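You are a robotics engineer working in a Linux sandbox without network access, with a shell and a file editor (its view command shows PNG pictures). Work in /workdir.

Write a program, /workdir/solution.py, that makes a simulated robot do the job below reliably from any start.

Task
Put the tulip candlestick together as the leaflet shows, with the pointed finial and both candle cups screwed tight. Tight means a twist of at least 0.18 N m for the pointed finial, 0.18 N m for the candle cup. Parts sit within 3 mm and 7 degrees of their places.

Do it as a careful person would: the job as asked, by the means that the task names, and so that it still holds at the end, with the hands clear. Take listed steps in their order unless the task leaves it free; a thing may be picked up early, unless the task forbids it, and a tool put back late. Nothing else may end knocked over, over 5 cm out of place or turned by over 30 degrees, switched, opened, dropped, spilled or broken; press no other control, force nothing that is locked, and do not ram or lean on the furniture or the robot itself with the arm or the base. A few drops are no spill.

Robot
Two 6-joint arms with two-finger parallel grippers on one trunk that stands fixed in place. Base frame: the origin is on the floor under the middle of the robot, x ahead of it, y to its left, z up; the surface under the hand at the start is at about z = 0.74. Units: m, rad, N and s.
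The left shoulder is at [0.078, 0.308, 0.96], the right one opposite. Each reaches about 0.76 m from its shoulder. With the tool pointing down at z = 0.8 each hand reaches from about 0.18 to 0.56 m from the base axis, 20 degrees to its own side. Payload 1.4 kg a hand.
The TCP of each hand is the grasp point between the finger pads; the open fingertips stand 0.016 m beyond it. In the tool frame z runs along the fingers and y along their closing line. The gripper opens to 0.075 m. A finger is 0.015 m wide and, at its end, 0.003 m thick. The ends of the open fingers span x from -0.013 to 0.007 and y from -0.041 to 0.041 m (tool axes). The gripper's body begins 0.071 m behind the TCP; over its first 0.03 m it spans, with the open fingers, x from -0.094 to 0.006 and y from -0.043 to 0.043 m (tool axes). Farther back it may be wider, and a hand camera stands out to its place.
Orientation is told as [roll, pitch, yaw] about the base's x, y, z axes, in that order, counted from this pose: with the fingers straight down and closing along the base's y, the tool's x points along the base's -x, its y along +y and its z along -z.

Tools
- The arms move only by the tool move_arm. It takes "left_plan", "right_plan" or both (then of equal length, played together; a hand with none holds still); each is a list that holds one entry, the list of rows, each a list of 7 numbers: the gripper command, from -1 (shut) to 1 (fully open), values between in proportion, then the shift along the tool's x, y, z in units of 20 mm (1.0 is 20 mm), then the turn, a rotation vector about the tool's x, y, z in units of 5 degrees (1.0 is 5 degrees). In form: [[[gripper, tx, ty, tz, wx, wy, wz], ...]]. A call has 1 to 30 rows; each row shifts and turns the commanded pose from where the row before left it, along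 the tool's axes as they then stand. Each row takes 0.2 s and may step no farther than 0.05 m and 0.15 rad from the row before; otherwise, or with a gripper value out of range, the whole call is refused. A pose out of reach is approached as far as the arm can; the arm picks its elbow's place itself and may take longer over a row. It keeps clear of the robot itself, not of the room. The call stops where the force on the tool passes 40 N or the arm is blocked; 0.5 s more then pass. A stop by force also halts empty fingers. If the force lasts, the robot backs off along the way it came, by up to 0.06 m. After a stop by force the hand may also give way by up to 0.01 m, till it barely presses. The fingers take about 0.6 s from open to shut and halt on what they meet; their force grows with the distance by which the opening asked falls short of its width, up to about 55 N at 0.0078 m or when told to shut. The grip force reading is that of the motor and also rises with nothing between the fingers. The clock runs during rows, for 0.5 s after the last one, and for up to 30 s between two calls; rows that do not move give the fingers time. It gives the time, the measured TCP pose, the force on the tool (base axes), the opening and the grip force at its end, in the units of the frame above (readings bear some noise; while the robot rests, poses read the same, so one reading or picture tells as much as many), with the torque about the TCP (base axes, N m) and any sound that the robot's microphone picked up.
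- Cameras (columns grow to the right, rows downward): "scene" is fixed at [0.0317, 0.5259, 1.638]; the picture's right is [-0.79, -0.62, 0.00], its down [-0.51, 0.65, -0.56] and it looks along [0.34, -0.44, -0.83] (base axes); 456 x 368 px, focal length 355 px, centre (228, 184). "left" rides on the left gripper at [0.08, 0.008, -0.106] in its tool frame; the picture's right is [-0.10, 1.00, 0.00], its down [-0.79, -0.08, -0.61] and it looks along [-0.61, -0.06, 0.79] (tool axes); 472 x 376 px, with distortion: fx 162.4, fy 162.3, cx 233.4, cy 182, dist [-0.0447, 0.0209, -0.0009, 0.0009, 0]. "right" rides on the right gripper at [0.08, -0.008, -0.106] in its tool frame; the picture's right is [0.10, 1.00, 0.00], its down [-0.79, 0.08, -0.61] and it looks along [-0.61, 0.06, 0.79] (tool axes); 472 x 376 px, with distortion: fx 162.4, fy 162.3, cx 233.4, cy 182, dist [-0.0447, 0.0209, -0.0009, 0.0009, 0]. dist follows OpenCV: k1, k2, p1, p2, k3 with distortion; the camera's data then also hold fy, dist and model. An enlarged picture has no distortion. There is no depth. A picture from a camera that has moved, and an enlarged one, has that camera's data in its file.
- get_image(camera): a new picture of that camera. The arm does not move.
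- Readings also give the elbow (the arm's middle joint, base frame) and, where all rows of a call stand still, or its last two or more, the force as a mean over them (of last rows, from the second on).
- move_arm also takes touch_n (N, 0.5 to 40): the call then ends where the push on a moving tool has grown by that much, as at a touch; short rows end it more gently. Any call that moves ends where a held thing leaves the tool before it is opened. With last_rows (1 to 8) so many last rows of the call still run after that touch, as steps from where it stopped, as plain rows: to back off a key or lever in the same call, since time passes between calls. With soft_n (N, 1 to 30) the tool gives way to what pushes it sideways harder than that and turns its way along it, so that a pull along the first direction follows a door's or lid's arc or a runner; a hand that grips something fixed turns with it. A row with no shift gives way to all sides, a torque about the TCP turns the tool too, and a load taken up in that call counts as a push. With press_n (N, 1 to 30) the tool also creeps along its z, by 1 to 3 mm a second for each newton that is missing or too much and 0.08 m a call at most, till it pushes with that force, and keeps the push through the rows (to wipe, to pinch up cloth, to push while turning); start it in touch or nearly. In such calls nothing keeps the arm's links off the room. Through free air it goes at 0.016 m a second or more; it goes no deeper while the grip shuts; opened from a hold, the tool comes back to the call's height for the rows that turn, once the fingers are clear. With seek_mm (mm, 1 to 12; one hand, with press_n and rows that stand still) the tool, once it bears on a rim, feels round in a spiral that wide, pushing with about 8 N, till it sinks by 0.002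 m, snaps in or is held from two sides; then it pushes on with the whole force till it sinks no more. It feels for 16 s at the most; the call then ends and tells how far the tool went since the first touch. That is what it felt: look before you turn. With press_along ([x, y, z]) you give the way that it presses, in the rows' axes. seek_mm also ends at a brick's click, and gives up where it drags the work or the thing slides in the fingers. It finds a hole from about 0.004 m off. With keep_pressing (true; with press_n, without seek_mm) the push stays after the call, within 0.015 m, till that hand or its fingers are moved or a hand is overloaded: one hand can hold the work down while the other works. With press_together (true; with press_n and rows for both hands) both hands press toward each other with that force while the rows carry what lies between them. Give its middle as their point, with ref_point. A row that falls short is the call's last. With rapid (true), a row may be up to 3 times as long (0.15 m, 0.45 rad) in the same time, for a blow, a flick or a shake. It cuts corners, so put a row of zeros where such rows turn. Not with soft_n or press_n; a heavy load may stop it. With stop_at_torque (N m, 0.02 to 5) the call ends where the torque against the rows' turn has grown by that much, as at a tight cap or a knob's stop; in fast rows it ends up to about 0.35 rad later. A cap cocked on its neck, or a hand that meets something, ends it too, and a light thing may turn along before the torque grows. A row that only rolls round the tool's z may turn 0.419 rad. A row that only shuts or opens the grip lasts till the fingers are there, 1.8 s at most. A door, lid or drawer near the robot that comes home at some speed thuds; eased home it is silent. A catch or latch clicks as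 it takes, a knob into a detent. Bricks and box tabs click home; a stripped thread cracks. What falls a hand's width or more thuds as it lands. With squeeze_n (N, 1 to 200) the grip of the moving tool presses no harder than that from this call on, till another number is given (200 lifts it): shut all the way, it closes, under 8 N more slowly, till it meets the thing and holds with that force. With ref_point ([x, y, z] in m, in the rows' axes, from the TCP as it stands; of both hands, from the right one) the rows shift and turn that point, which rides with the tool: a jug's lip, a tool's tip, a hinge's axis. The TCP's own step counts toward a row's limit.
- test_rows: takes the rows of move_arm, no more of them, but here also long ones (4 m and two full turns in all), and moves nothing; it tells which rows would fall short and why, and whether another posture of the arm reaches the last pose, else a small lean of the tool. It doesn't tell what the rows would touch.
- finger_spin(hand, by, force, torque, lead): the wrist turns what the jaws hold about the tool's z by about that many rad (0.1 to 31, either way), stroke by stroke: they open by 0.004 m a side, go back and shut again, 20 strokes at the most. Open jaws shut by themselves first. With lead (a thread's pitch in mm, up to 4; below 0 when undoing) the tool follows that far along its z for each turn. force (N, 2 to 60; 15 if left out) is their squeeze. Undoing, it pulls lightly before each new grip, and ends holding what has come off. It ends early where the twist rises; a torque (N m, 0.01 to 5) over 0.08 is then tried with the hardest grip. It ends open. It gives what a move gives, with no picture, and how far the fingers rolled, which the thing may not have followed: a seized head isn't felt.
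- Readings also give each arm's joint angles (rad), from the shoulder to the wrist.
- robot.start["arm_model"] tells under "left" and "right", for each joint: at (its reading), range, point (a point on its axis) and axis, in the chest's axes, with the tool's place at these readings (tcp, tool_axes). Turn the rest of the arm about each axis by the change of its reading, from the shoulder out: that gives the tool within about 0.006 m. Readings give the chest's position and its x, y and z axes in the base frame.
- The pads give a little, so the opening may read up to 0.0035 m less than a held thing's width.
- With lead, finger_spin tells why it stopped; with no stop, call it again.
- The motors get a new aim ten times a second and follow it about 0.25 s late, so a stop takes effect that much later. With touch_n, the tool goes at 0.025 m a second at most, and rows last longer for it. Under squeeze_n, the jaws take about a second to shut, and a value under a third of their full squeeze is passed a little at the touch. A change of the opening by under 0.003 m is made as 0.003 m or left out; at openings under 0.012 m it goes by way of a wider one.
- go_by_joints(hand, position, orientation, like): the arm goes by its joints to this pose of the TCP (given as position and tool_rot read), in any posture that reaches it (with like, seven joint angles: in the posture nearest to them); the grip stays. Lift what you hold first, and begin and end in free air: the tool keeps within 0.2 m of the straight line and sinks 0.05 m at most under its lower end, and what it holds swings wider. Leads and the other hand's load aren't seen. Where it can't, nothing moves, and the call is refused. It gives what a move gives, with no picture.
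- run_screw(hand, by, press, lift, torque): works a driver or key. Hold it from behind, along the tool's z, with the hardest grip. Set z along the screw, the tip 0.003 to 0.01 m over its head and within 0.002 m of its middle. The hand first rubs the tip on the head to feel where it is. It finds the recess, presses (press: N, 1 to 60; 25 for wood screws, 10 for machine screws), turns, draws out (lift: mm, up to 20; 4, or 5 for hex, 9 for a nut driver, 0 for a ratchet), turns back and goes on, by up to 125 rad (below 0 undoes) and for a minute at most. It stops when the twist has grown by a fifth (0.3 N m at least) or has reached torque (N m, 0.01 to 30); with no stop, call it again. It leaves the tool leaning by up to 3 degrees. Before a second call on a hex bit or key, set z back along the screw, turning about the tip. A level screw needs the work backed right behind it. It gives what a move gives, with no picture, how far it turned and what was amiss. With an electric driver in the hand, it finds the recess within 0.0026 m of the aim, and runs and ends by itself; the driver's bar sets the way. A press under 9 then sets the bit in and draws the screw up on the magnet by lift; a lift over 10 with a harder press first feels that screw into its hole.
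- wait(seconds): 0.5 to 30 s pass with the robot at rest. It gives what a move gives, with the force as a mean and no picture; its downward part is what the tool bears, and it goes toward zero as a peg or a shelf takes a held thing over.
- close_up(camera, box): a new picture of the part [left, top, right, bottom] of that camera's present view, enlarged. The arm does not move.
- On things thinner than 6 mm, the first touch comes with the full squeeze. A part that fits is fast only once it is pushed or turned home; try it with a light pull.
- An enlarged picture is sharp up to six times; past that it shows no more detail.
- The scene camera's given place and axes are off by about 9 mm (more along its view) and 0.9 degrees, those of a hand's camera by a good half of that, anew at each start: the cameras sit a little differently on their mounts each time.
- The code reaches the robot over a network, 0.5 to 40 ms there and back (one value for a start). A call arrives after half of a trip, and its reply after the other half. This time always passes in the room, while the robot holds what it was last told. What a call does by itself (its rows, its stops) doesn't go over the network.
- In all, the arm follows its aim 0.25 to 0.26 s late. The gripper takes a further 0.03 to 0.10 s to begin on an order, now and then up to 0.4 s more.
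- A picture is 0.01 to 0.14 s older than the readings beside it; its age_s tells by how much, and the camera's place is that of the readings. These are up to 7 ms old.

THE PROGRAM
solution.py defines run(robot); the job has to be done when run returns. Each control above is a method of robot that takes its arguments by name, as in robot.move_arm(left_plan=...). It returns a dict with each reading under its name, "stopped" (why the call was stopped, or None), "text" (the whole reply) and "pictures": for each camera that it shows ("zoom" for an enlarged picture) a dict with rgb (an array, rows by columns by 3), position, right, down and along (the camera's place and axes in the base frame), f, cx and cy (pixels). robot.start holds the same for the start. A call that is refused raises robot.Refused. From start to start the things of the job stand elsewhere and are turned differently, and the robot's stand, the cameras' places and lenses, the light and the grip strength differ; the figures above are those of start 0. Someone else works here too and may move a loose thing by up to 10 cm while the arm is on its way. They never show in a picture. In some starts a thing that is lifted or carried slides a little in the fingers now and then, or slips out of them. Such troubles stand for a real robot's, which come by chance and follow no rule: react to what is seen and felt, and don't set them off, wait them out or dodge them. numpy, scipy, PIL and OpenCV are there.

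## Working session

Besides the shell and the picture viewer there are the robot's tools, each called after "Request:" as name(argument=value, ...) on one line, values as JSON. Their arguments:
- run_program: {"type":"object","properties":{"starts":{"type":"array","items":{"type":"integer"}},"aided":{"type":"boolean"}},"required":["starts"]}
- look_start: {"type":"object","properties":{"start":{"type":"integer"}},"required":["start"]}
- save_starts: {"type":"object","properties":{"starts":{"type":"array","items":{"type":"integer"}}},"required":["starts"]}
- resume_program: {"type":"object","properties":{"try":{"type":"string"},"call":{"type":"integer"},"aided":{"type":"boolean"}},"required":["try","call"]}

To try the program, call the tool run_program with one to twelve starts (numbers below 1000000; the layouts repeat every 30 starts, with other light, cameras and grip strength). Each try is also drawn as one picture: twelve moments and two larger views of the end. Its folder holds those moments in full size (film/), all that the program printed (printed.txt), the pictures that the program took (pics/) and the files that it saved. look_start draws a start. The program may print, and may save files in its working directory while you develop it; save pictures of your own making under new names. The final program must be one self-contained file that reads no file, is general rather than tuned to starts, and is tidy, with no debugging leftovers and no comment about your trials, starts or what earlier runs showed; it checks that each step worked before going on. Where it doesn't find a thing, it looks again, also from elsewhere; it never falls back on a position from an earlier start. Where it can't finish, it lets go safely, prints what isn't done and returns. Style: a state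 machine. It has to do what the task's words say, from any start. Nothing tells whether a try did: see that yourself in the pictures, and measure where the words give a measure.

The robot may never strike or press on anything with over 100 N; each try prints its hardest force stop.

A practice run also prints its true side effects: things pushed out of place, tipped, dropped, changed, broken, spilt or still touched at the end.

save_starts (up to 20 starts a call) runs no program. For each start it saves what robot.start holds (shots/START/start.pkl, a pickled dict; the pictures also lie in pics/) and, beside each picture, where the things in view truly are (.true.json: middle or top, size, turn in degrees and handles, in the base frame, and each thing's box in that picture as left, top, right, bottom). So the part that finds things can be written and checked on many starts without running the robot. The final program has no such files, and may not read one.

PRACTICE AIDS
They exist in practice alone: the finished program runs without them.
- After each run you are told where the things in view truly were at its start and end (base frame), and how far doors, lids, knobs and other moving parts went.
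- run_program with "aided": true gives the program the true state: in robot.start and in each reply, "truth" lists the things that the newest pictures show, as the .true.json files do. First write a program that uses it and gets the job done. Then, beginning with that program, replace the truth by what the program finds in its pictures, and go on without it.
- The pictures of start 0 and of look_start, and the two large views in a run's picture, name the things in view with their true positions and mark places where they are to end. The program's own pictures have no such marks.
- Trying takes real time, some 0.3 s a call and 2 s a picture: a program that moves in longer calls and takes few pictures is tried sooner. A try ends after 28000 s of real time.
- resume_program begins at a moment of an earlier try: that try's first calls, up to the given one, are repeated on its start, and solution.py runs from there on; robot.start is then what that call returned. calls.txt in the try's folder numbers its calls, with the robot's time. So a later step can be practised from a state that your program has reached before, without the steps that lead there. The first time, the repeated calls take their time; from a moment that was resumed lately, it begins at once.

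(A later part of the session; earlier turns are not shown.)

Request:
run_program(starts=[1020,1021,1022,1023,1024,1025,1026,1027,1028,1029,1030,1031])

```text
start 1020: the program ran to its end; ended at 1137 s after 1161 calls; force stops 0; side effects: none; picture: runs/036_start1020/film.png
truly, at the start (base frame, m): candlestick foot middle [0.457, 0.036, 0.8], turned -79.0 degrees; red glass ball middle [0.263, 0.465, 0.767], turned -86.0 degrees; brass collar middle [0.269, 0.386, 0.758], turned -86.0 degrees; candlestick arm middle [0.39, 0.297, 0.764], turned 4.0 degrees; drip dish middle [0.453, 0.479, 0.754], turned -86.0 degrees; short candle middle [0.373, -0.2, 0.778], turned -89.0 degrees; tulip shade middle [0.478, -0.198, 0.792], turned -89.0 degrees; drip dish middle [0.489, 0.397, 0.754], turned -86.0 degrees; short candle middle [0.375, -0.311, 0.778], turned -89.0 degrees; tulip shade middle [0.48, -0.31, 0.792], turned -89.0 degrees; pointed finial middle [0.354, 0.392, 0.768], turned -86.0 degrees; candle cup middle [0.283, -0.201, 0.766], turned -89.0 degrees; candle cup middle [0.285, -0.313, 0.766], turned -89.0 degrees; left candlestick tray middle [0.384, 0.385, 0.747], turned -86.0 degrees; right candlestick tray middle [0.394, -0.255, 0.747], turned -89.0 degrees; yellow t-shirt middle [0.401, -0.559, 0.773], its own corners (two of the hem, then the upper outer ends) [[0.337, -0.554, 0.741], [0.375, -0.564, 0.741], [0.426, -0.652, 0.741], [0.351, -0.48, 0.741]], the middle of its top edge [0.498, -0.575, 0.741], 22% lying open
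truly, at the end (base frame, m): candlestick foot middle [0.358, 0.007, 0.8], turned -85.0 degrees; red glass ball middle [0.359, 0.006, 0.789], turned -171.0 degrees; brass collar middle [0.359, 0.007, 0.822], turned -157.0 degrees; candlestick arm middle [0.358, 0.007, 0.852], turned -85.0 degrees; drip dish middle [0.365, -0.078, 0.856], turned -158.0 degrees; tulip shade middle [0.352, 0.092, 0.921], turned -48.0 degrees; drip dish middle [0.352, 0.092, 0.856], turned -138.0 degrees; short candle middle [0.366, -0.078, 0.907], turned -47.0 degrees; tulip shade middle [0.365, -0.079, 0.921], turned -49.0 degrees; pointed finial middle [0.358, 0.007, 0.87], turned -162.0 degrees; candle cup middle [0.351, 0.092, 0.876], turned -70.0 degrees; candle cup middle [0.365, -0.078, 0.876], turned -57.0 degrees; right candlestick tray middle [0.394, -0.255, 0.747], turned -89.0 degrees; left candlestick tray middle [0.384, 0.385, 0.747], turned -86.0 degrees; yellow t-shirt middle [0.401, -0.559, 0.773], its own corners (two of the hem, then the upper outer ends) [[0.337, -0.554, 0.741], [0.375, -0.564, 0.741], [0.426, -0.652, 0.741], [0.351, -0.48, 0.741]], the middle of its top edge [0.498, -0.575, 0.741], 22% lying open
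The candlestick is complete.

start 1021: the program ran to its end; ended at 1169 s after 1172 calls; force stops 0; side effects: none; picture: runs/036_start1021/film.png
truly, at the start (base frame, m): candlestick foot middle [0.523, -0.059, 0.8], turned -69.0 degrees; red glass ball middle [0.354, 0.37, 0.767], turned -102.0 degrees; brass collar middle [0.338, 0.293, 0.758], turned -102.0 degrees; candlestick arm middle [0.431, 0.174, 0.764], turned -12.0 degrees; drip dish middle [0.54, 0.332, 0.754], turned -102.0 degrees; short candle middle [0.388, -0.298, 0.778], turned -91.0 degrees; tulip shade middle [0.493, -0.3, 0.792], turned -91.0 degrees; drip dish middle [0.553, 0.244, 0.754], turned -102.0 degrees; short candle middle [0.386, -0.41, 0.778], turned -91.0 degrees; tulip shade middle [0.491, -0.411, 0.792], turned -91.0 degrees; pointed finial middle [0.421, 0.276, 0.768], turned -102.0 degrees; candle cup middle [0.298, -0.297, 0.766], turned -91.0 degrees; candle cup middle [0.296, -0.408, 0.766], turned -91.0 degrees; right candlestick tray middle [0.407, -0.354, 0.747], turned -91.0 degrees; left candlestick tray middle [0.449, 0.261, 0.747], turned -102.0 degrees
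truly, at the end (base frame, m): candlestick foot middle [0.351, -0.024, 0.8], turned -94.0 degrees; red glass ball middle [0.352, -0.025, 0.789], turned -32.0 degrees; brass collar middle [0.352, -0.025, 0.822], turned -146.0 degrees; candlestick arm middle [0.352, -0.025, 0.852], turned -94.0 degrees; drip dish middle [0.345, -0.109, 0.856], turned 157.0 degrees; tulip shade middle [0.345, -0.109, 0.921], turned -56.0 degrees; drip dish middle [0.358, 0.06, 0.856], turned -135.0 degrees; tulip shade middle [0.359, 0.06, 0.921], turned -26.0 degrees; pointed finial middle [0.351, -0.024, 0.87], turned -161.0 degrees; candle cup middle [0.345, -0.11, 0.876], turned -66.0 degrees; candle cup middle [0.358, 0.06, 0.876], turned -27.0 degrees; right candlestick tray middle [0.407, -0.354, 0.747], turned -91.0 degrees; left candlestick tray middle [0.451, 0.259, 0.747], turned -102.0 degrees; yellow t-shirt middle [0.452, -0.659, 0.773], its own corners (two of the hem, then the upper outer ends) [[0.387, -0.654, 0.741], [0.425, -0.663, 0.741], [0.476, -0.752, 0.741], [0.402, -0.58, 0.741]], the middle of its top edge [0.548, -0.675, 0.741], 22% lying open
Setback: the left arm was stopped: stopped in row 7 (left hand): the held thing left the tool; the commanded pose is now the measured one
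The candlestick is complete.

start 1022: the program ran to its end; ended at 859 s after 963 calls; force stops 0; side effects: none; picture: runs/036_start1022/film.png
truly, at the start (base frame, m): candlestick foot middle [0.493, 0.089, 0.8], turned -90.0 degrees; red glass ball middle [0.237, 0.466, 0.767], turned -80.0 degrees; brass collar middle [0.251, 0.389, 0.758], turned -80.0 degrees; candlestick arm middle [0.381, 0.313, 0.764], turned 10.0 degrees; drip dish middle [0.424, 0.5, 0.754], turned -80.0 degrees; short candle middle [0.356, -0.204, 0.778], turned -88.0 degrees; tulip shade middle [0.461, -0.2, 0.792], turned -88.0 degrees; drip dish middle [0.468, 0.423, 0.754], turned -80.0 degrees; short candle middle [0.361, -0.316, 0.778], turned -88.0 degrees; tulip shade middle [0.466, -0.312, 0.792], turned -88.0 degrees; pointed finial middle [0.334, 0.404, 0.768], turned -80.0 degrees; candle cup middle [0.266, -0.208, 0.766], turned -88.0 degrees; candle cup middle [0.271, -0.32, 0.766], turned -88.0 degrees; left candlestick tray middle [0.365, 0.4, 0.747], turned -80.0 degrees; right candlestick tray middle [0.379, -0.259, 0.747], turned -88.0 degrees; yellow t-shirt middle [0.401, -0.559, 0.773], its own corners (two of the hem, then the upper outer ends) [[0.337, -0.554, 0.741], [0.375, -0.564, 0.741], [0.426, -0.652, 0.741], [0.351, -0.48, 0.741]], the middle of its top edge [0.498, -0.575, 0.741], 22% lying open
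truly, at the end (base frame, m): candlestick foot middle [0.337, 0.013, 0.8], turned -93.0 degrees; red glass ball middle [0.337, 0.013, 0.789], turned -171.0 degrees; brass collar middle [0.337, 0.014, 0.822], turned -154.0 degrees; candlestick arm middle [0.337, 0.013, 0.852], turned -92.0 degrees; drip dish middle [0.424, 0.5, 0.754], turned -80.0 degrees; short candle middle [0.356, -0.204, 0.778], turned -88.0 degrees; tulip shade middle [0.461, -0.2, 0.792], turned -88.0 degrees; drip dish middle [0.468, 0.423, 0.754], turned -80.0 degrees; short candle middle [0.361, -0.316, 0.778], turned -88.0 degrees; tulip shade middle [0.466, -0.312, 0.792], turned -88.0 degrees; pointed finial middle [0.316, 0.45, 0.761], turned 118.0 degrees; candle cup middle [0.266, -0.208, 0.766], turned -88.0 degrees; candle cup middle [0.271, -0.32, 0.766], turned -88.0 degrees; right candlestick tray middle [0.379, -0.259, 0.747], turned -88.0 degrees; left candlestick tray middle [0.365, 0.4, 0.747], turned -80.0 degrees; yellow t-shirt middle [0.401, -0.559, 0.773], its own corners (two of the hem, then the upper outer ends) [[0.337, -0.554, 0.741], [0.375, -0.564, 0.741], [0.426, -0.652, 0.741], [0.351, -0.48, 0.741]], the middle of its top edge [0.498, -0.575, 0.741], 22% lying open
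Setback: the left arm was stopped: stopped in row 5 (left hand): the held thing left the tool; the commanded pose is now the measured one
Setback: the left arm was stopped: stopped in row 7 (left hand): the held thing left the tool; the commanded pose is now the measured one
Setback: the finial is not where it was
Setback: the finial is not where it was
Setback: the finial is not where it was
Setback: the finial is not where it was
Setback: the finial is not where it was
Setback: the finial is not where it was
Setback: the finial is not where it was
Setback: the finial is not where it was
Setback: the finial is not where it was
Setback: the finial is not where it was
Setback: the finial is not where it was
Not done: finial, drip dish, drip dish, candle cup, candle cup, candle, candle, shade, shade.

start 1023: the program ran to its end; ended at 1144 s after 1168 calls; force stops 0; side effects: none; picture: runs/036_start1023/film.png
truly, at the start (base frame, m): candlestick foot middle [0.557, 0.041, 0.8], turned -114.0 degrees; red glass ball middle [0.38, 0.478, 0.767], turned -103.0 degrees; brass collar middle [0.362, 0.401, 0.758], turned -103.0 degrees; candlestick arm middle [0.451, 0.279, 0.764], turned -13.0 degrees; drip dish middle [0.565, 0.434, 0.754], turned -103.0 degrees; short candle middle [0.442, -0.205, 0.778], turned -86.0 degrees; tulip shade middle [0.546, -0.198, 0.792], turned -86.0 degrees; drip dish middle [0.575, 0.345, 0.754], turned -103.0 degrees; short candle middle [0.449, -0.316, 0.778], turned -86.0 degrees; tulip shade middle [0.553, -0.309, 0.792], turned -86.0 degrees; pointed finial middle [0.444, 0.381, 0.768], turned -103.0 degrees; candle cup middle [0.352, -0.21, 0.766], turned -86.0 degrees; candle cup middle [0.359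, -0.322, 0.766], turned -86.0 degrees; left candlestick tray middle [0.471, 0.365, 0.747], turned -103.0 degrees; right candlestick tray middle [0.465, -0.259, 0.747], turned -86.0 degrees
truly, at the end (base frame, m): candlestick foot middle [0.34, 0.023, 0.8], turned -102.0 degrees; red glass ball middle [0.341, 0.022, 0.789], turned -177.0 degrees; brass collar middle [0.341, 0.022, 0.822], turned -166.0 degrees; candlestick arm middle [0.341, 0.022, 0.852], turned -102.0 degrees; drip dish middle [0.323, -0.062, 0.856], turned 170.0 degrees; tulip shade middle [0.359, 0.106, 0.921], turned -47.0 degrees; drip dish middle [0.359, 0.105, 0.856], turned -141.0 degrees; tulip shade middle [0.323, -0.062, 0.921], turned -43.0 degrees; pointed finial middle [0.34, 0.023, 0.87], turned -174.0 degrees; candle cup middle [0.358, 0.105, 0.876], turned -61.0 degrees; candle cup middle [0.323, -0.061, 0.876], turned -46.0 degrees; right candlestick tray middle [0.465, -0.259, 0.747], turned -86.0 degrees; left candlestick tray middle [0.471, 0.365, 0.747], turned -103.0 degrees; yellow t-shirt middle [0.501, -0.559, 0.773], its own corners (two of the hem, then the upper outer ends) [[0.437, -0.554, 0.741], [0.475, -0.564, 0.741], [0.526, -0.652, 0.741], [0.451, -0.48, 0.741]], the middle of its top edge [0.598, -0.575, 0.741], 22% lying open
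The candlestick is complete.

start 1024: the program ran to its end; ended at 1211 s after 1231 calls; force stops 0; side effects: none; picture: runs/036_start1024/film.png
truly, at the start (base frame, m): candlestick foot middle [0.477, 0.087, 0.8], turned -70.0 degrees; red glass ball middle [0.268, 0.444, 0.767], turned -82.0 degrees; brass collar middle [0.278, 0.366, 0.758], turned -82.0 degrees; candlestick arm middle [0.405, 0.284, 0.764], turned 8.0 degrees; drip dish middle [0.456, 0.469, 0.754], turned -82.0 degrees; short candle middle [0.367, -0.199, 0.778], turned -86.0 degrees; tulip shade middle [0.472, -0.192, 0.792], turned -86.0 degrees; drip dish middle [0.497, 0.39, 0.754], turned -82.0 degrees; short candle middle [0.375, -0.311, 0.778], turned -86.0 degrees; tulip shade middle [0.48, -0.303, 0.792], turned -86.0 degrees; pointed finial middle [0.363, 0.377, 0.768], turned -82.0 degrees; candle cup middle [0.277, -0.206, 0.766], turned -86.0 degrees; candle cup middle [0.285, -0.317, 0.766], turned -86.0 degrees; left candlestick tray middle [0.393, 0.372, 0.747], turned -82.0 degrees; right candlestick tray middle [0.391, -0.254, 0.747], turned -86.0 degrees
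truly, at the end (base frame, m): candlestick foot middle [0.341, 0.012, 0.8], turned -88.0 degrees; red glass ball middle [0.341, 0.012, 0.789], turned -167.0 degrees; brass collar middle [0.341, 0.011, 0.822], turned -150.0 degrees; candlestick arm middle [0.341, 0.012, 0.852], turned -88.0 degrees; drip dish middle [0.343, -0.073, 0.856], turned 179.0 degrees; tulip shade middle [0.338, 0.098, 0.921], turned -50.0 degrees; drip dish middle [0.339, 0.096, 0.856], turned -133.0 degrees; tulip shade middle [0.344, -0.072, 0.921], turned -46.0 degrees; pointed finial middle [0.341, 0.012, 0.87], turned 132.0 degrees; candle cup middle [0.339, 0.097, 0.876], turned 55.0 degrees; candle cup middle [0.344, -0.073, 0.876], turned -51.0 degrees; right candlestick tray middle [0.391, -0.254, 0.747], turned -86.0 degrees; left candlestick tray middle [0.394, 0.369, 0.747], turned -82.0 degrees; yellow t-shirt middle [0.401, -0.559, 0.773], its own corners (two of the hem, then the upper outer ends) [[0.337, -0.554, 0.741], [0.375, -0.564, 0.741], [0.426, -0.652, 0.741], [0.351, -0.48, 0.741]], the middle of its top edge [0.498, -0.575, 0.741], 22% lying open
Setback: the left arm was stopped: stopped in row 4 (left hand): the held thing left the tool; the commanded pose is now the measured one
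The candlestick is complete.

start 1025: the program ran to its end; ended at 1147 s after 1181 calls; force stops 0; side effects: none; picture: runs/036_start1025/film.png
truly, at the start (base frame, m): candlestick foot middle [0.572, 0.057, 0.8], turned -77.0 degrees; red glass ball middle [0.342, 0.48, 0.767], turned -86.0 degrees; brass collar middle [0.347, 0.401, 0.758], turned -86.0 degrees; candlestick arm middle [0.468, 0.311, 0.764], turned 4.0 degrees; drip dish middle [0.531, 0.492, 0.754], turned -86.0 degrees; short candle middle [0.453, -0.214, 0.778], turned -79.0 degrees; tulip shade middle [0.556, -0.194, 0.792], turned -79.0 degrees; drip dish middle [0.567, 0.411, 0.754], turned -86.0 degrees; short candle middle [0.474, -0.324, 0.778], turned -79.0 degrees; tulip shade middle [0.577, -0.304, 0.792], turned -79.0 degrees; pointed finial middle [0.432, 0.406, 0.768], turned -86.0 degrees; candle cup middle [0.365, -0.231, 0.766], turned -79.0 degrees; candle cup middle [0.385, -0.34, 0.766], turned -79.0 degrees; right candlestick tray middle [0.483, -0.265, 0.747], turned -79.0 degrees; left candlestick tray middle [0.462, 0.399, 0.747], turned -86.0 degrees; yellow t-shirt middle [0.501, -0.559, 0.773], its own corners (two of the hem, then the upper outer ends) [[0.437, -0.554, 0.741], [0.475, -0.564, 0.741], [0.526, -0.652, 0.741], [0.451, -0.48, 0.741]], the middle of its top edge [0.598, -0.575, 0.741], 22% lying open
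truly, at the end (base frame, m): candlestick foot middle [0.346, 0.018, 0.8], turned -96.0 degrees; red glass ball middle [0.347, 0.018, 0.789], turned -167.0 degrees; brass collar middle [0.347, 0.018, 0.822], turned -153.0 degrees; candlestick arm middle [0.347, 0.018, 0.852], turned -96.0 degrees; drip dish middle [0.339, -0.067, 0.856], turned 156.0 degrees; tulip shade middle [0.356, 0.103, 0.921], turned -44.0 degrees; drip dish middle [0.355, 0.103, 0.856], turned -135.0 degrees; tulip shade middle [0.339, -0.066, 0.921], turned -40.0 degrees; pointed finial middle [0.346, 0.018, 0.87], turned -164.0 degrees; candle cup middle [0.355, 0.103, 0.876], turned -49.0 degrees; candle cup middle [0.339, -0.067, 0.876], turned -44.0 degrees; left candlestick tray middle [0.462, 0.399, 0.747], turned -86.0 degrees; right candlestick tray middle [0.483, -0.265, 0.747], turned -79.0 degrees; yellow t-shirt middle [0.501, -0.559, 0.773], its own corners (two of the hem, then the upper outer ends) [[0.437, -0.554, 0.741], [0.475, -0.564, 0.741], [0.526, -0.652, 0.741], [0.451, -0.48, 0.741]], the middle of its top edge [0.598, -0.575, 0.741], 22% lying open
The candlestick is complete.

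start 1026: the program ran to its end; ended at 1098 s after 1129 calls; force stops 0; side effects: none; picture: runs/036_start1026/film.png
truly, at the start (base frame, m): candlestick foot middle [0.51, -0.011, 0.8], turned -69.0 degrees; red glass ball middle [0.328, 0.43, 0.767], turned -97.0 degrees; brass collar middle [0.319, 0.352, 0.758], turned -97.0 degrees; candlestick arm middle [0.422, 0.241, 0.764], turned -7.0 degrees; drip dish middle [0.517, 0.408, 0.754], turned -97.0 degrees; short candle middle [0.379, -0.264, 0.778], turned -91.0 degrees; tulip shade middle [0.484, -0.266, 0.792], turned -91.0 degrees; drip dish middle [0.537, 0.321, 0.754], turned -97.0 degrees; short candle middle [0.376, -0.375, 0.778], turned -91.0 degrees; tulip shade middle [0.481, -0.378, 0.792], turned -91.0 degrees; pointed finial middle [0.403, 0.342, 0.768], turned -97.0 degrees; candle cup middle [0.289, -0.262, 0.766], turned -91.0 degrees; candle cup middle [0.286, -0.373, 0.766], turned -91.0 degrees; right candlestick tray middle [0.398, -0.32, 0.747], turned -91.0 degrees; left candlestick tray middle [0.432, 0.329, 0.747], turned -97.0 degrees; yellow t-shirt middle [0.451, -0.609, 0.773], its own corners (two of the hem, then the upper outer ends) [[0.387, -0.604, 0.741], [0.425, -0.614, 0.741], [0.476, -0.702, 0.741], [0.401, -0.53, 0.741]], the middle of its top edge [0.548, -0.625, 0.741], 22% lying open
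truly, at the end (base frame, m): candlestick foot middle [0.341, 0.017, 0.8], turned -68.0 degrees; red glass ball middle [0.342, 0.017, 0.789], turned -170.0 degrees; brass collar middle [0.342, 0.017, 0.822], turned -154.0 degrees; candlestick arm middle [0.342, 0.017, 0.852], turned -69.0 degrees; drip dish middle [0.372, -0.063, 0.856], turned 179.0 degrees; tulip shade middle [0.374, -0.062, 0.921], turned -59.0 degrees; drip dish middle [0.31, 0.096, 0.856], turned -141.0 degrees; tulip shade middle [0.311, 0.097, 0.921], turned -25.0 degrees; pointed finial middle [0.341, 0.017, 0.87], turned -164.0 degrees; candle cup middle [0.311, 0.096, 0.876], turned -57.0 degrees; candle cup middle [0.373, -0.062, 0.876], turned -47.0 degrees; right candlestick tray middle [0.398, -0.32, 0.747], turned -91.0 degrees; left candlestick tray middle [0.432, 0.329, 0.747], turned -97.0 degrees; yellow t-shirt middle [0.451, -0.609, 0.773], its own corners (two of the hem, then the upper outer ends) [[0.387, -0.604, 0.741], [0.425, -0.614, 0.741], [0.476, -0.702, 0.741], [0.401, -0.53, 0.741]], the middle of its top edge [0.548, -0.625, 0.741], 22% lying open
The candlestick is complete.

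start 1027: the program ran to its end; ended at 1159 s after 1180 calls; force stops 0; side effects: none; picture: runs/036_start1027/film.png
truly, at the start (base frame, m): candlestick foot middle [0.539, 0.062, 0.8], turned -116.0 degrees; red glass ball middle [0.326, 0.445, 0.767], turned -86.0 degrees; brass collar middle [0.332, 0.366, 0.758], turned -86.0 degrees; candlestick arm middle [0.454, 0.277, 0.764], turned 4.0 degrees; drip dish middle [0.516, 0.459, 0.754], turned -86.0 degrees; short candle middle [0.418, -0.2, 0.778], turned -93.0 degrees; tulip shade middle [0.523, -0.206, 0.792], turned -93.0 degrees; drip dish middle [0.552, 0.378, 0.754], turned -86.0 degrees; short candle middle [0.412, -0.311, 0.778], turned -93.0 degrees; tulip shade middle [0.516, -0.318, 0.792], turned -93.0 degrees; pointed finial middle [0.417, 0.372, 0.768], turned -86.0 degrees; candle cup middle [0.328, -0.195, 0.766], turned -93.0 degrees; candle cup middle [0.322, -0.306, 0.766], turned -93.0 degrees; right candlestick tray middle [0.435, -0.257, 0.747], turned -93.0 degrees; left candlestick tray middle [0.447, 0.365, 0.747], turned -86.0 degrees; yellow t-shirt middle [0.451, -0.559, 0.773], its own corners (two of the hem, then the upper outer ends) [[0.387, -0.554, 0.741], [0.425, -0.564, 0.741], [0.476, -0.652, 0.741], [0.401, -0.48, 0.741]], the middle of its top edge [0.548, -0.575, 0.741], 22% lying open
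truly, at the end (base frame, m): candlestick foot middle [0.352, 0.024, 0.8], turned -102.0 degrees; red glass ball middle [0.352, 0.025, 0.789], turned -158.0 degrees; brass collar middle [0.352, 0.024, 0.822], turned -143.0 degrees; candlestick arm middle [0.351, 0.024, 0.852], turned -102.0 degrees; drip dish middle [0.334, -0.059, 0.856], turned 180.0 degrees; tulip shade middle [0.334, -0.059, 0.921], turned -62.0 degrees; drip dish middle [0.369, 0.107, 0.856], turned -132.0 degrees; tulip shade middle [0.369, 0.109, 0.921], turned -39.0 degrees; pointed finial middle [0.352, 0.024, 0.87], turned -154.0 degrees; candle cup middle [0.334, -0.059, 0.876], turned -81.0 degrees; candle cup middle [0.369, 0.108, 0.876], turned 69.0 degrees; right candlestick tray middle [0.435, -0.257, 0.747], turned -93.0 degrees; left candlestick tray middle [0.447, 0.365, 0.747], turned -86.0 degrees; yellow t-shirt middle [0.451, -0.559, 0.773], its own corners (two of the hem, then the upper outer ends) [[0.387, -0.554, 0.741], [0.425, -0.564, 0.741], [0.476, -0.652, 0.741], [0.401, -0.48, 0.741]], the middle of its top edge [0.548, -0.575, 0.741], 22% lying open
Setback: the left arm was stopped: stopped in row 8 (left hand): the held thing left the tool; the commanded pose is now the measured one
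The candlestick is complete.

start 1028: the program ran to its end; ended at 1224 s after 1257 calls; force stops 0; side effects: none; picture: runs/036_start1028/film.png
truly, at the start (base frame, m): candlestick foot middle [0.569, 0.031, 0.8], turned -62.0 degrees; red glass ball middle [0.361, 0.449, 0.767], turned -93.0 degrees; brass collar middle [0.357, 0.37, 0.758], turned -93.0 degrees; candlestick arm middle [0.466, 0.266, 0.764], turned -3.0 degrees; drip dish middle [0.551, 0.438, 0.754], turned -93.0 degrees; short candle middle [0.477, -0.213, 0.778], turned -102.0 degrees; tulip shade middle [0.58, -0.234, 0.792], turned -102.0 degrees; drip dish middle [0.576, 0.353, 0.754], turned -93.0 degrees; short candle middle [0.455, -0.322, 0.778], turned -102.0 degrees; tulip shade middle [0.558, -0.343, 0.792], turned -102.0 degrees; pointed finial middle [0.442, 0.365, 0.768], turned -93.0 degrees; candle cup middle [0.389, -0.195, 0.766], turned -102.0 degrees; candle cup middle [0.367, -0.304, 0.766], turned -102.0 degrees; left candlestick tray middle [0.471, 0.354, 0.747], turned -93.0 degrees; right candlestick tray middle [0.486, -0.272, 0.747], turned -102.0 degrees; yellow t-shirt middle [0.501, -0.559, 0.773], its own corners (two of the hem, then the upper outer ends) [[0.437, -0.554, 0.741], [0.475, -0.564, 0.741], [0.526, -0.652, 0.741], [0.451, -0.48, 0.741]], the middle of its top edge [0.598, -0.575, 0.741], 22% lying open
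truly, at the end (base frame, m): candlestick foot middle [0.34, -0.018, 0.8], turned -75.0 degrees; red glass ball middle [0.341, -0.019, 0.789], turned -167.0 degrees; brass collar middle [0.341, -0.018, 0.822], turned -155.0 degrees; candlestick arm middle [0.341, -0.019, 0.852], turned -75.0 degrees; drip dish middle [0.363, -0.102, 0.856], turned -161.0 degrees; tulip shade middle [0.362, -0.1, 0.921], turned -74.0 degrees; drip dish middle [0.32, 0.064, 0.856], turned -142.0 degrees; tulip shade middle [0.32, 0.064, 0.921], turned -43.0 degrees; pointed finial middle [0.34, -0.018, 0.87], turned -166.0 degrees; candle cup middle [0.362, -0.101, 0.876], turned -94.0 degrees; candle cup middle [0.319, 0.064, 0.876], turned -57.0 degrees; left candlestick tray middle [0.471, 0.354, 0.747], turned -93.0 degrees; right candlestick tray middle [0.486, -0.272, 0.747], turned -102.0 degrees; yellow t-shirt middle [0.501, -0.559, 0.773], its own corners (two of the hem, then the upper outer ends) [[0.437, -0.554, 0.741], [0.475, -0.564, 0.741], [0.526, -0.652, 0.741], [0.451, -0.48, 0.741]], the middle of its top edge [0.598, -0.575, 0.741], 22% lying open
Setback: too few views agree on the foot
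The candlestick is complete.

start 1029: the program ran to its end; ended at 1142 s after 1166 calls; force stops 0; side effects: none; picture: runs/036_start1029/film.png
truly, at the start (base frame, m): candlestick foot middle [0.538, -0.012, 0.8], turned -111.0 degrees; red glass ball middle [0.308, 0.354, 0.767], turned -75.0 degrees; brass collar middle [0.328, 0.278, 0.758], turned -75.0 degrees; candlestick arm middle [0.465, 0.214, 0.764], turned 15.0 degrees; drip dish middle [0.491, 0.404, 0.754], turned -75.0 degrees; short candle middle [0.404, -0.318, 0.778], turned -90.0 degrees; tulip shade middle [0.509, -0.319, 0.792], turned -90.0 degrees; drip dish middle [0.542, 0.331, 0.754], turned -75.0 degrees; short candle middle [0.403, -0.43, 0.778], turned -90.0 degrees; tulip shade middle [0.508, -0.43, 0.792], turned -90.0 degrees; pointed finial middle [0.41, 0.3, 0.768], turned -75.0 degrees; candle cup middle [0.314, -0.318, 0.766], turned -90.0 degrees; candle cup middle [0.313, -0.429, 0.766], turned -90.0 degrees; left candlestick tray middle [0.442, 0.299, 0.747], turned -75.0 degrees; right candlestick tray middle [0.424, -0.374, 0.747], turned -90.0 degrees
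truly, at the end (base frame, m): candlestick foot middle [0.352, -0.024, 0.8], turned -103.0 degrees; red glass ball middle [0.352, -0.024, 0.789], turned -139.0 degrees; brass collar middle [0.352, -0.024, 0.822], turned -120.0 degrees; candlestick arm middle [0.353, -0.025, 0.852], turned -103.0 degrees; drip dish middle [0.333, -0.108, 0.856], turned 145.0 degrees; tulip shade middle [0.372, 0.059, 0.921], turned -40.0 degrees; drip dish middle [0.372, 0.058, 0.856], turned -117.0 degrees; tulip shade middle [0.332, -0.107, 0.921], turned -37.0 degrees; pointed finial middle [0.352, -0.024, 0.87], turned -141.0 degrees; candle cup middle [0.372, 0.058, 0.876], turned -44.0 degrees; candle cup middle [0.333, -0.107, 0.876], turned -34.0 degrees; left candlestick tray middle [0.442, 0.299, 0.747], turned -75.0 degrees; right candlestick tray middle [0.424, -0.374, 0.747], turned -90.0 degrees; yellow t-shirt middle [0.451, -0.659, 0.773], its own corners (two of the hem, then the upper outer ends) [[0.387, -0.654, 0.741], [0.425, -0.664, 0.741], [0.476, -0.752, 0.741], [0.401, -0.58, 0.741]], the middle of its top edge [0.548, -0.675, 0.741], 22% lying open
The candlestick is complete.

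start 1030: the program ran to its end; ended at 1223 s after 1216 calls; force stops 0; side effects: none; picture: runs/036_start1030/film.png
truly, at the start (base frame, m): candlestick foot middle [0.57, 0.042, 0.8], turned -93.0 degrees; red glass ball middle [0.343, 0.435, 0.767], turned -72.0 degrees; brass collar middle [0.367, 0.36, 0.758], turned -72.0 degrees; candlestick arm middle [0.506, 0.301, 0.764], turned 18.0 degrees; drip dish middle [0.524, 0.492, 0.754], turned -72.0 degrees; short candle middle [0.434, -0.203, 0.778], turned -89.0 degrees; tulip shade middle [0.539, -0.201, 0.792], turned -89.0 degrees; drip dish middle [0.578, 0.422, 0.754], turned -72.0 degrees; short candle middle [0.436, -0.315, 0.778], turned -89.0 degrees; tulip shade middle [0.541, -0.313, 0.792], turned -89.0 degrees; pointed finial middle [0.448, 0.385, 0.768], turned -72.0 degrees; candle cup middle [0.344, -0.205, 0.766], turned -89.0 degrees; candle cup middle [0.346, -0.316, 0.766], turned -89.0 degrees; right candlestick tray middle [0.455, -0.259, 0.747], turned -89.0 degrees; left candlestick tray middle [0.479, 0.386, 0.747], turned -72.0 degrees; yellow t-shirt middle [0.501, -0.559, 0.773], its own corners (two of the hem, then the upper outer ends) [[0.437, -0.554, 0.741], [0.475, -0.564, 0.741], [0.526, -0.652, 0.741], [0.451, -0.48, 0.741]], the middle of its top edge [0.598, -0.575, 0.741], 22% lying open
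truly, at the end (base frame, m): candlestick foot middle [0.344, 0.017, 0.8], turned -89.0 degrees; red glass ball middle [0.344, 0.016, 0.789], turned -145.0 degrees; brass collar middle [0.344, 0.017, 0.822], turned -127.0 degrees; candlestick arm middle [0.343, 0.017, 0.852], turned -90.0 degrees; drip dish middle [0.343, -0.068, 0.856], turned -127.0 degrees; tulip shade middle [0.343, 0.101, 0.921], turned -54.0 degrees; drip dish middle [0.344, 0.101, 0.856], turned -121.0 degrees; tulip shade middle [0.344, -0.069, 0.921], turned -44.0 degrees; pointed finial middle [0.344, 0.017, 0.87], turned -145.0 degrees; candle cup middle [0.343, 0.102, 0.876], turned -63.0 degrees; candle cup middle [0.344, -0.068, 0.876], turned -57.0 degrees; right candlestick tray middle [0.455, -0.259, 0.747], turned -89.0 degrees; left candlestick tray middle [0.479, 0.386, 0.747], turned -72.0 degrees; yellow t-shirt middle [0.501, -0.559, 0.773], its own corners (two of the hem, then the upper outer ends) [[0.437, -0.554, 0.741], [0.475, -0.564, 0.741], [0.526, -0.652, 0.741], [0.451, -0.48, 0.741]], the middle of its top edge [0.598, -0.575, 0.741], 22% lying open
Setback: the shade is not where it was
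Setback: the shade is not where it was
The candlestick is complete.

start 1031: the program ran to its end; ended at 1211 s after 1244 calls; force stops 0; side effects: none; picture: runs/036_start1031/film.png
truly, at the start (base frame, m): candlestick foot middle [0.535, 0.017, 0.8], turned -79.0 degrees; red glass ball middle [0.354, 0.429, 0.767], turned -91.0 degrees; brass collar middle [0.352, 0.35, 0.758], turned -91.0 degrees; candlestick arm middle [0.465, 0.25, 0.764], turned -1.0 degrees; drip dish middle [0.544, 0.425, 0.754], turned -91.0 degrees; short candle middle [0.442, -0.255, 0.778], turned -89.0 degrees; tulip shade middle [0.547, -0.253, 0.792], turned -89.0 degrees; drip dish middle [0.572, 0.341, 0.754], turned -91.0 degrees; short candle middle [0.444, -0.367, 0.778], turned -89.0 degrees; tulip shade middle [0.549, -0.364, 0.792], turned -89.0 degrees; pointed finial middle [0.437, 0.348, 0.768], turned -91.0 degrees; candle cup middle [0.352, -0.257, 0.766], turned -89.0 degrees; candle cup middle [0.354, -0.369, 0.766], turned -89.0 degrees; right candlestick tray middle [0.463, -0.31, 0.747], turned -89.0 degrees; left candlestick tray middle [0.467, 0.338, 0.747], turned -91.0 degrees
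truly, at the end (base frame, m): candlestick foot middle [0.344, 0.016, 0.8], turned -99.0 degrees; red glass ball middle [0.345, 0.015, 0.789], turned -161.0 degrees; brass collar middle [0.345, 0.015, 0.822], turned -148.0 degrees; candlestick arm middle [0.345, 0.015, 0.852], turned -99.0 degrees; drip dish middle [0.332, -0.07, 0.856], turned -160.0 degrees; tulip shade middle [0.358, 0.1, 0.921], turned -42.0 degrees; drip dish middle [0.357, 0.099, 0.856], turned -133.0 degrees; tulip shade middle [0.332, -0.068, 0.921], turned -41.0 degrees; pointed finial middle [0.344, 0.016, 0.87], turned -160.0 degrees; candle cup middle [0.357, 0.099, 0.876], turned -58.0 degrees; candle cup middle [0.332, -0.069, 0.876], turned -46.0 degrees; right candlestick tray middle [0.463, -0.31, 0.747], turned -89.0 degrees; left candlestick tray middle [0.467, 0.338, 0.747], turned -91.0 degrees; yellow t-shirt middle [0.501, -0.609, 0.773], its own corners (two of the hem, then the upper outer ends) [[0.437, -0.604, 0.741], [0.475, -0.614, 0.741], [0.526, -0.702, 0.741], [0.451, -0.53, 0.741]], the middle of its top edge [0.598, -0.625, 0.741], 22% lying open
Setback: the foot is not where it was
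The candlestick is complete.
```

View /workdir/runs/036_start1022/film.png

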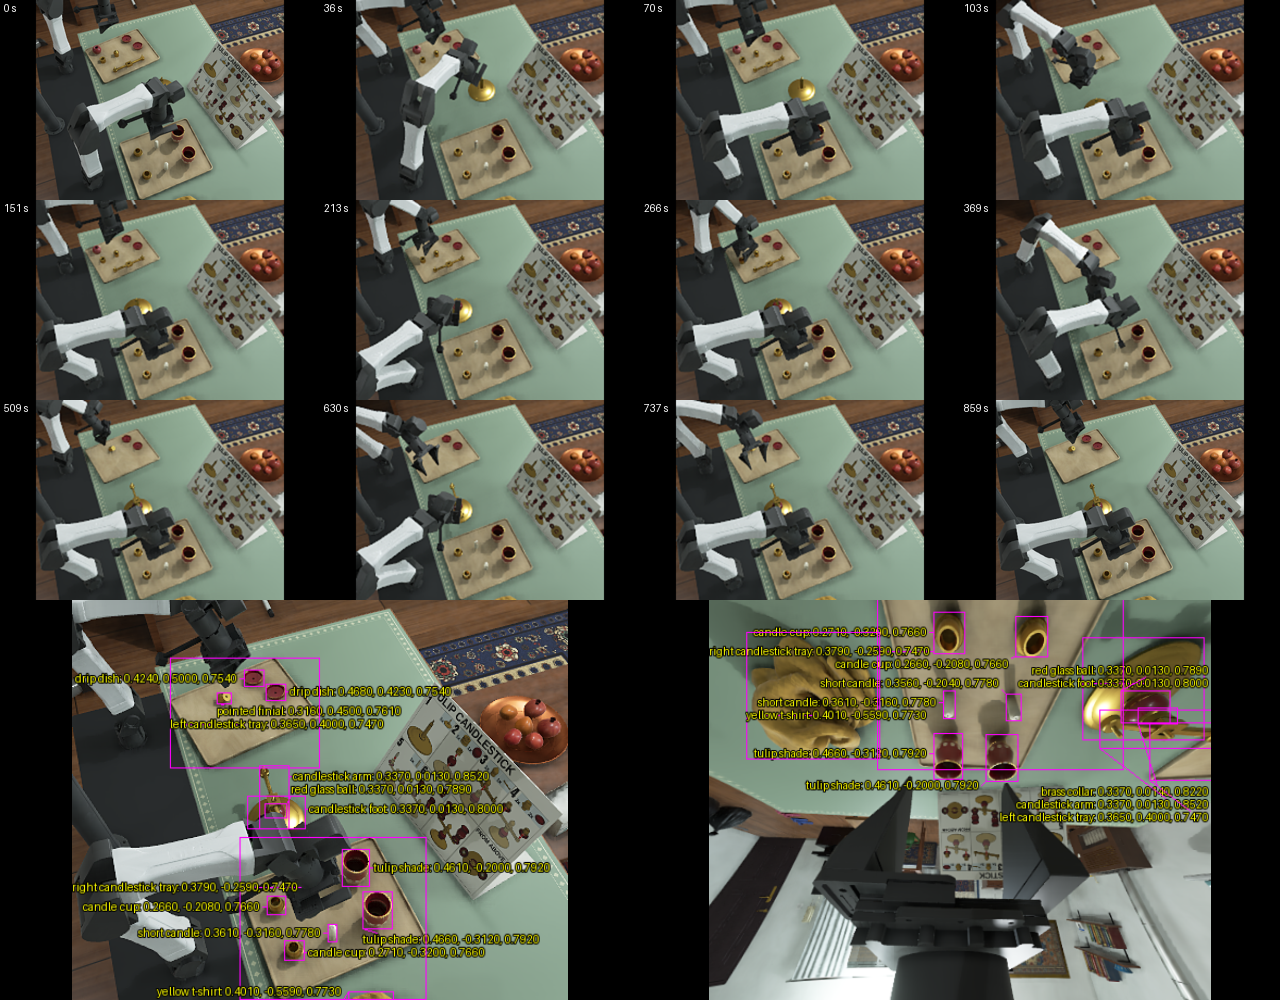

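```bash
cd /workdir; cp solution.py tmp/solution_v3.py; ls runs/036_start1022; ls runs/036_start1022/pics | grep png | tr '\n' ' ' | sed 's/.png//g' | cut -c600-4000; awk '{printf "%s:%s:%s ",$1,$2,substr($4,1,4)}' runs/036_start1022/calls.txt | cut -d' ' -f380-560
```

```text
calls.txt
film
film.png
pics
printed.txt
solution.py
om 1011_zoom 1012_zoom 1015_left 1016_zoom 103_left 104_zoom 105_zoom 106_zoom 107_zoom 108_zoom 109_zoom 112_right 113_zoom 114_zoom 115_zoom 117_zoom 118_zoom 119_zoom 120_zoom 121_zoom 122_zoom 123_zoom 124_zoom 125_zoom 129_left 132_left 133_zoom 142_left 143_zoom 147_left 148_zoom 161_left 162_zoom 163_zoom 166_left 167_zoom 168_zoom 172_left 173_zoom 174_zoom 177_left 178_zoom 179_zoom 185_right 186_zoom 187_zoom 191_right 192_zoom 193_zoom 196_right 197_zoom 198_zoom 202_right 203_zoom 204_zoom 210_left 211_zoom 212_zoom 213_zoom 214_zoom 215_zoom 216_zoom 217_zoom 218_zoom 219_zoom 220_zoom 221_zoom 224_left 225_zoom 226_zoom 227_zoom 228_zoom 229_zoom 230_zoom 234_left 235_zoom 236_zoom 237_zoom 238_zoom 239_zoom 240_zoom 243_right 244_zoom 245_zoom 246_zoom 247_zoom 248_zoom 249_zoom 250_zoom 251_zoom 252_zoom 253_zoom 254_zoom 255_zoom 259_left 260_zoom 266_left 267_zoom 272_left 273_zoom 281_left 282_zoom 283_right 284_zoom 292_left 293_zoom 294_right 295_zoom 299_left 300_zoom 301_right 302_zoom 309_left 310_zoom 311_right 312_zoom 315_left 316_zoom 317_right 318_zoom 322_left 323_zoom 329_left 330_zoom 334_left 335_zoom 352_left 353_zoom 354_right 355_zoom 356_left 357_zoom 358_left 359_zoom 360_right 361_zoom 367_left 368_zoom 369_zoom 370_zoom 373_left 374_zoom 381_left 382_zoom 386_left 387_zoom 395_left 396_zoom 397_right 398_zoom 402_left 403_zoom 404_right 405_zoom 408_left 409_zoom 410_right 411_zoom 418_left 419_zoom 420_right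 421_zoom 424_left 425_zoom 426_right 427_zoom 430_left 431_zoom 437_left 438_zoom 443_left 444_zoom 451_left 452_zoom 453_right 454_zoom 459_left 460_zoom 461_right 462_zoom 467_left 468_zoom 469_right 470_zoom 480_left 481_zoom 482_right 483_zoom 487_left 488_zoom 489_right 490_zoom 494_left 495_zoom 496_right 497_zoom 502_left 503_zoom 504_right 505_zoom 514_left 515_zoom 516_right 517_zoom 522_left 523_zoom 524_right 525_zoom 528_left 529_zoom 530_right 531_zoom 534_left 535_zoom 542_left 543_zoom 547_left 548_zoom 568_left 569_zoom 570_right 571_zoom 572_left 573_zoom 574_left 575_zoom 576_right 577_zoom 583_left 584_zoom 585_zoom 586_zoom 589_left 590_zoom 600_left 601_zoom 603_right 604_zoom 605_left 606_zoom 607_left 608_zoom 609_right 610_zoom 615_left 616_zoom 617_zoom 618_zoom 621_left 622_zoom 633_left 634_zoom 635_right 636_zoom 637_left 638_zoom 639_left 640_zoom 641_right 642_zoom 647_left 648_zoom 649_zoom 650_zoom 654_left 655_zoom 665_left 666_zoom 667_right 668_zoom 669_left 670_zoom 671_left 672_zoom 673_right 674_zoom 679_left 680_zoom 681_zoom 682_zoom 686_left 687_zoom 695_left 696_zoom 697_zoom 700_left 701_zoom 702_zoom 705_left 706_zoom 707_zoom 710_left 711_zoom 712_zoom 716_left 717_zoom 718_zoom 723_right 724_zoom 725_zoom 728_right 729_zoom 730_zoom 733_right 734_zoom 735_zoom 738_right 739_zoom 740_zoom 743_right 744_zoom 745_zoom 751_right 752_zoom 753_left 754_zoom 755_right 756_zoom 757_right 758_zoom 759_left 760_zoom 765_left 766_zoom 767_zoom 768_zoom 771_left 772_zoom 783_left 784_zoom 785_right 786_zoom 787_left 788_zoom 789_left 790_zoom 791_right 792_zoom 797_left 798_zoom 799_zoom 800_zoom 803_left 804_zoom 815_left 816_zoom 817_right 818_zoom 819_left 820_zoom 821_left 822_zoom 823_right 824_zoom 829_left 830_zoom 831_zoom 832_zoom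 835_left 836_zoom 846_left 847_zoom 848_right 849_zoom 850_left 851_zoom 852_left 853_zoom 855_right 856_zoom 861_left 862_z
380:296.6:move 381:299.1:move 382:299.1:get_ 383:299.1:clos 384:299.1:get_ 385:299.2:clos 386:300.4:move 387:301.3:move 388:301.3:get_ 389:301.3:clos 390:301.4:get_ 391:301.4:clos 392:305.0:move 393:306.0:wait 394:306.0:get_ 395:306.1:clos 396:307.8:move 397:308.9:move 398:310.0:move 399:311.1:move 400:312.2:move 401:312.2:get_ 402:312.3:clos 403:313.8:move 404:314.9:move 405:316.0:move 406:316.1:get_ 407:316.1:clos 408:318.0:move 409:319.5:move 410:321.9:move 411:322.9:wait 412:327.5:move 413:328.5:wait 414:328.5:get_ 415:328.6:clos 416:328.6:get_ 417:328.6:clos 418:330.3:move 419:331.4:move 420:332.5:move 421:332.5:get_ 422:332.6:clos 423:332.6:get_ 424:332.6:clos 425:334.3:move 426:335.4:move 427:336.5:move 428:337.6:move 429:337.7:get_ 430:337.7:clos 431:337.7:get_ 432:337.8:clos 433:339.4:move 434:340.5:move 435:341.6:move 436:342.8:move 437:343.9:move 438:345.0:move 439:346.1:move 440:348.4:move 441:349.9:move 442:350.0:get_ 443:350.0:clos 444:350.0:get_ 445:350.1:clos 446:351.5:move 447:352.7:move 448:352.7:get_ 449:352.7:clos 450:352.7:get_ 451:352.8:clos 452:354.2:move 453:354.9:move 454:356.0:move 455:356.1:get_ 456:356.1:clos 457:356.1:get_ 458:356.1:clos 459:357.6:move 460:358.3:move 461:359.4:move 462:360.5:move 463:360.5:get_ 464:360.6:clos 465:360.6:get_ 466:360.6:clos 467:362.3:move 468:363.4:move 469:364.5:move 470:365.7:move 471:366.8:move 472:367.9:move 473:369.0:move 474:369.0:get_ 475:369.1:clos 476:369.1:get_ 477:369.1:clos 478:370.9:move 479:372.0:move 480:373.1:move 481:374.6:move 482:374.6:get_ 483:374.7:clos 484:374.7:get_ 485:374.7:clos 486:376.2:move 487:377.4:move 488:377.4:get_ 489:377.4:clos 490:377.4:get_ 491:377.4:clos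 492:382.7:move 493:383.7:wait 494:383.7:get_ 495:383.7:clos 496:385.1:move 497:386.2:move 498:387.3:move 499:388.4:move 500:389.5:move 501:389.5:get_ 502:389.6:clos 503:390.9:move 504:392.0:move 505:393.1:move 506:393.1:get_ 507:393.1:clos 508:394.4:move 509:396.3:move 510:397.8:move 511:400.3:move 512:401.3:wait 513:403.5:move 514:405.8:move 515:407.2:move 516:408.7:move 517:409.7:wait 518:410.8:move 519:413.8:move 520:414.8:wait 521:415.5:move 522:418.4:move 523:419.4:wait 524:422.4:move 525:423.4:wait 526:423.4:get_ 527:423.4:clos 528:423.5:get_ 529:423.5:clos 530:424.5:get_ 531:424.6:clos 532:424.8:get_ 533:424.8:clos 534:424.8:get_ 535:424.8:clos 536:428.2:move 537:429.2:wait 538:432.2:move 539:433.2:wait 540:433.2:get_ 541:433.3:clos 542:433.6:clos 543:433.9:clos 544:440.1:move 545:441.1:wait 546:441.1:get_ 547:441.2:clos 548:442.7:move 549:445.0:move 550:446.0:wait 551:446.9:move 552:447.6:move 553:451.0:move 554:452.0:wait 555:454.9:move 556:455.9:wait 557:456.0:get_ 558:456.0:clos 559:456.0:get_ 560:456.1:clos
```

```bash
cd /workdir && python3 - <<'E'
import cv2,numpy as np,glob
ims=[]
for n in (543,548,583,584,585,586,589,590,616,617,622,655,648,772,804,836):
    f=glob.glob(f'/workdir/runs/036_start1022/pics/{n}_*.png')[0]
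    im=cv2.imread(f); im=cv2.resize(im,(400,319)); cv2.putText(im,str(n),(3,20),0,0.7,(0,255,255),2); ims.append(im)
cv2.imwrite('/workdir/tmp/m.png',np.vstack([np.hstack(ims[i:i+4]) for i in range(0,len(ims),4)]))
E
cat runs/036_start1022/pics/590_zoom.json
```

```text
{"position": [0.1665, 0.4932, 0.8836], "right": [0.2376, 0.971, 0.0249], "down": [0.3628, -0.1125, 0.925], "along": [0.9011, -0.2108, -0.3791], "f": 592.2, "cx": 243.2, "cy": 352.1, "age_s": 0.032}
```

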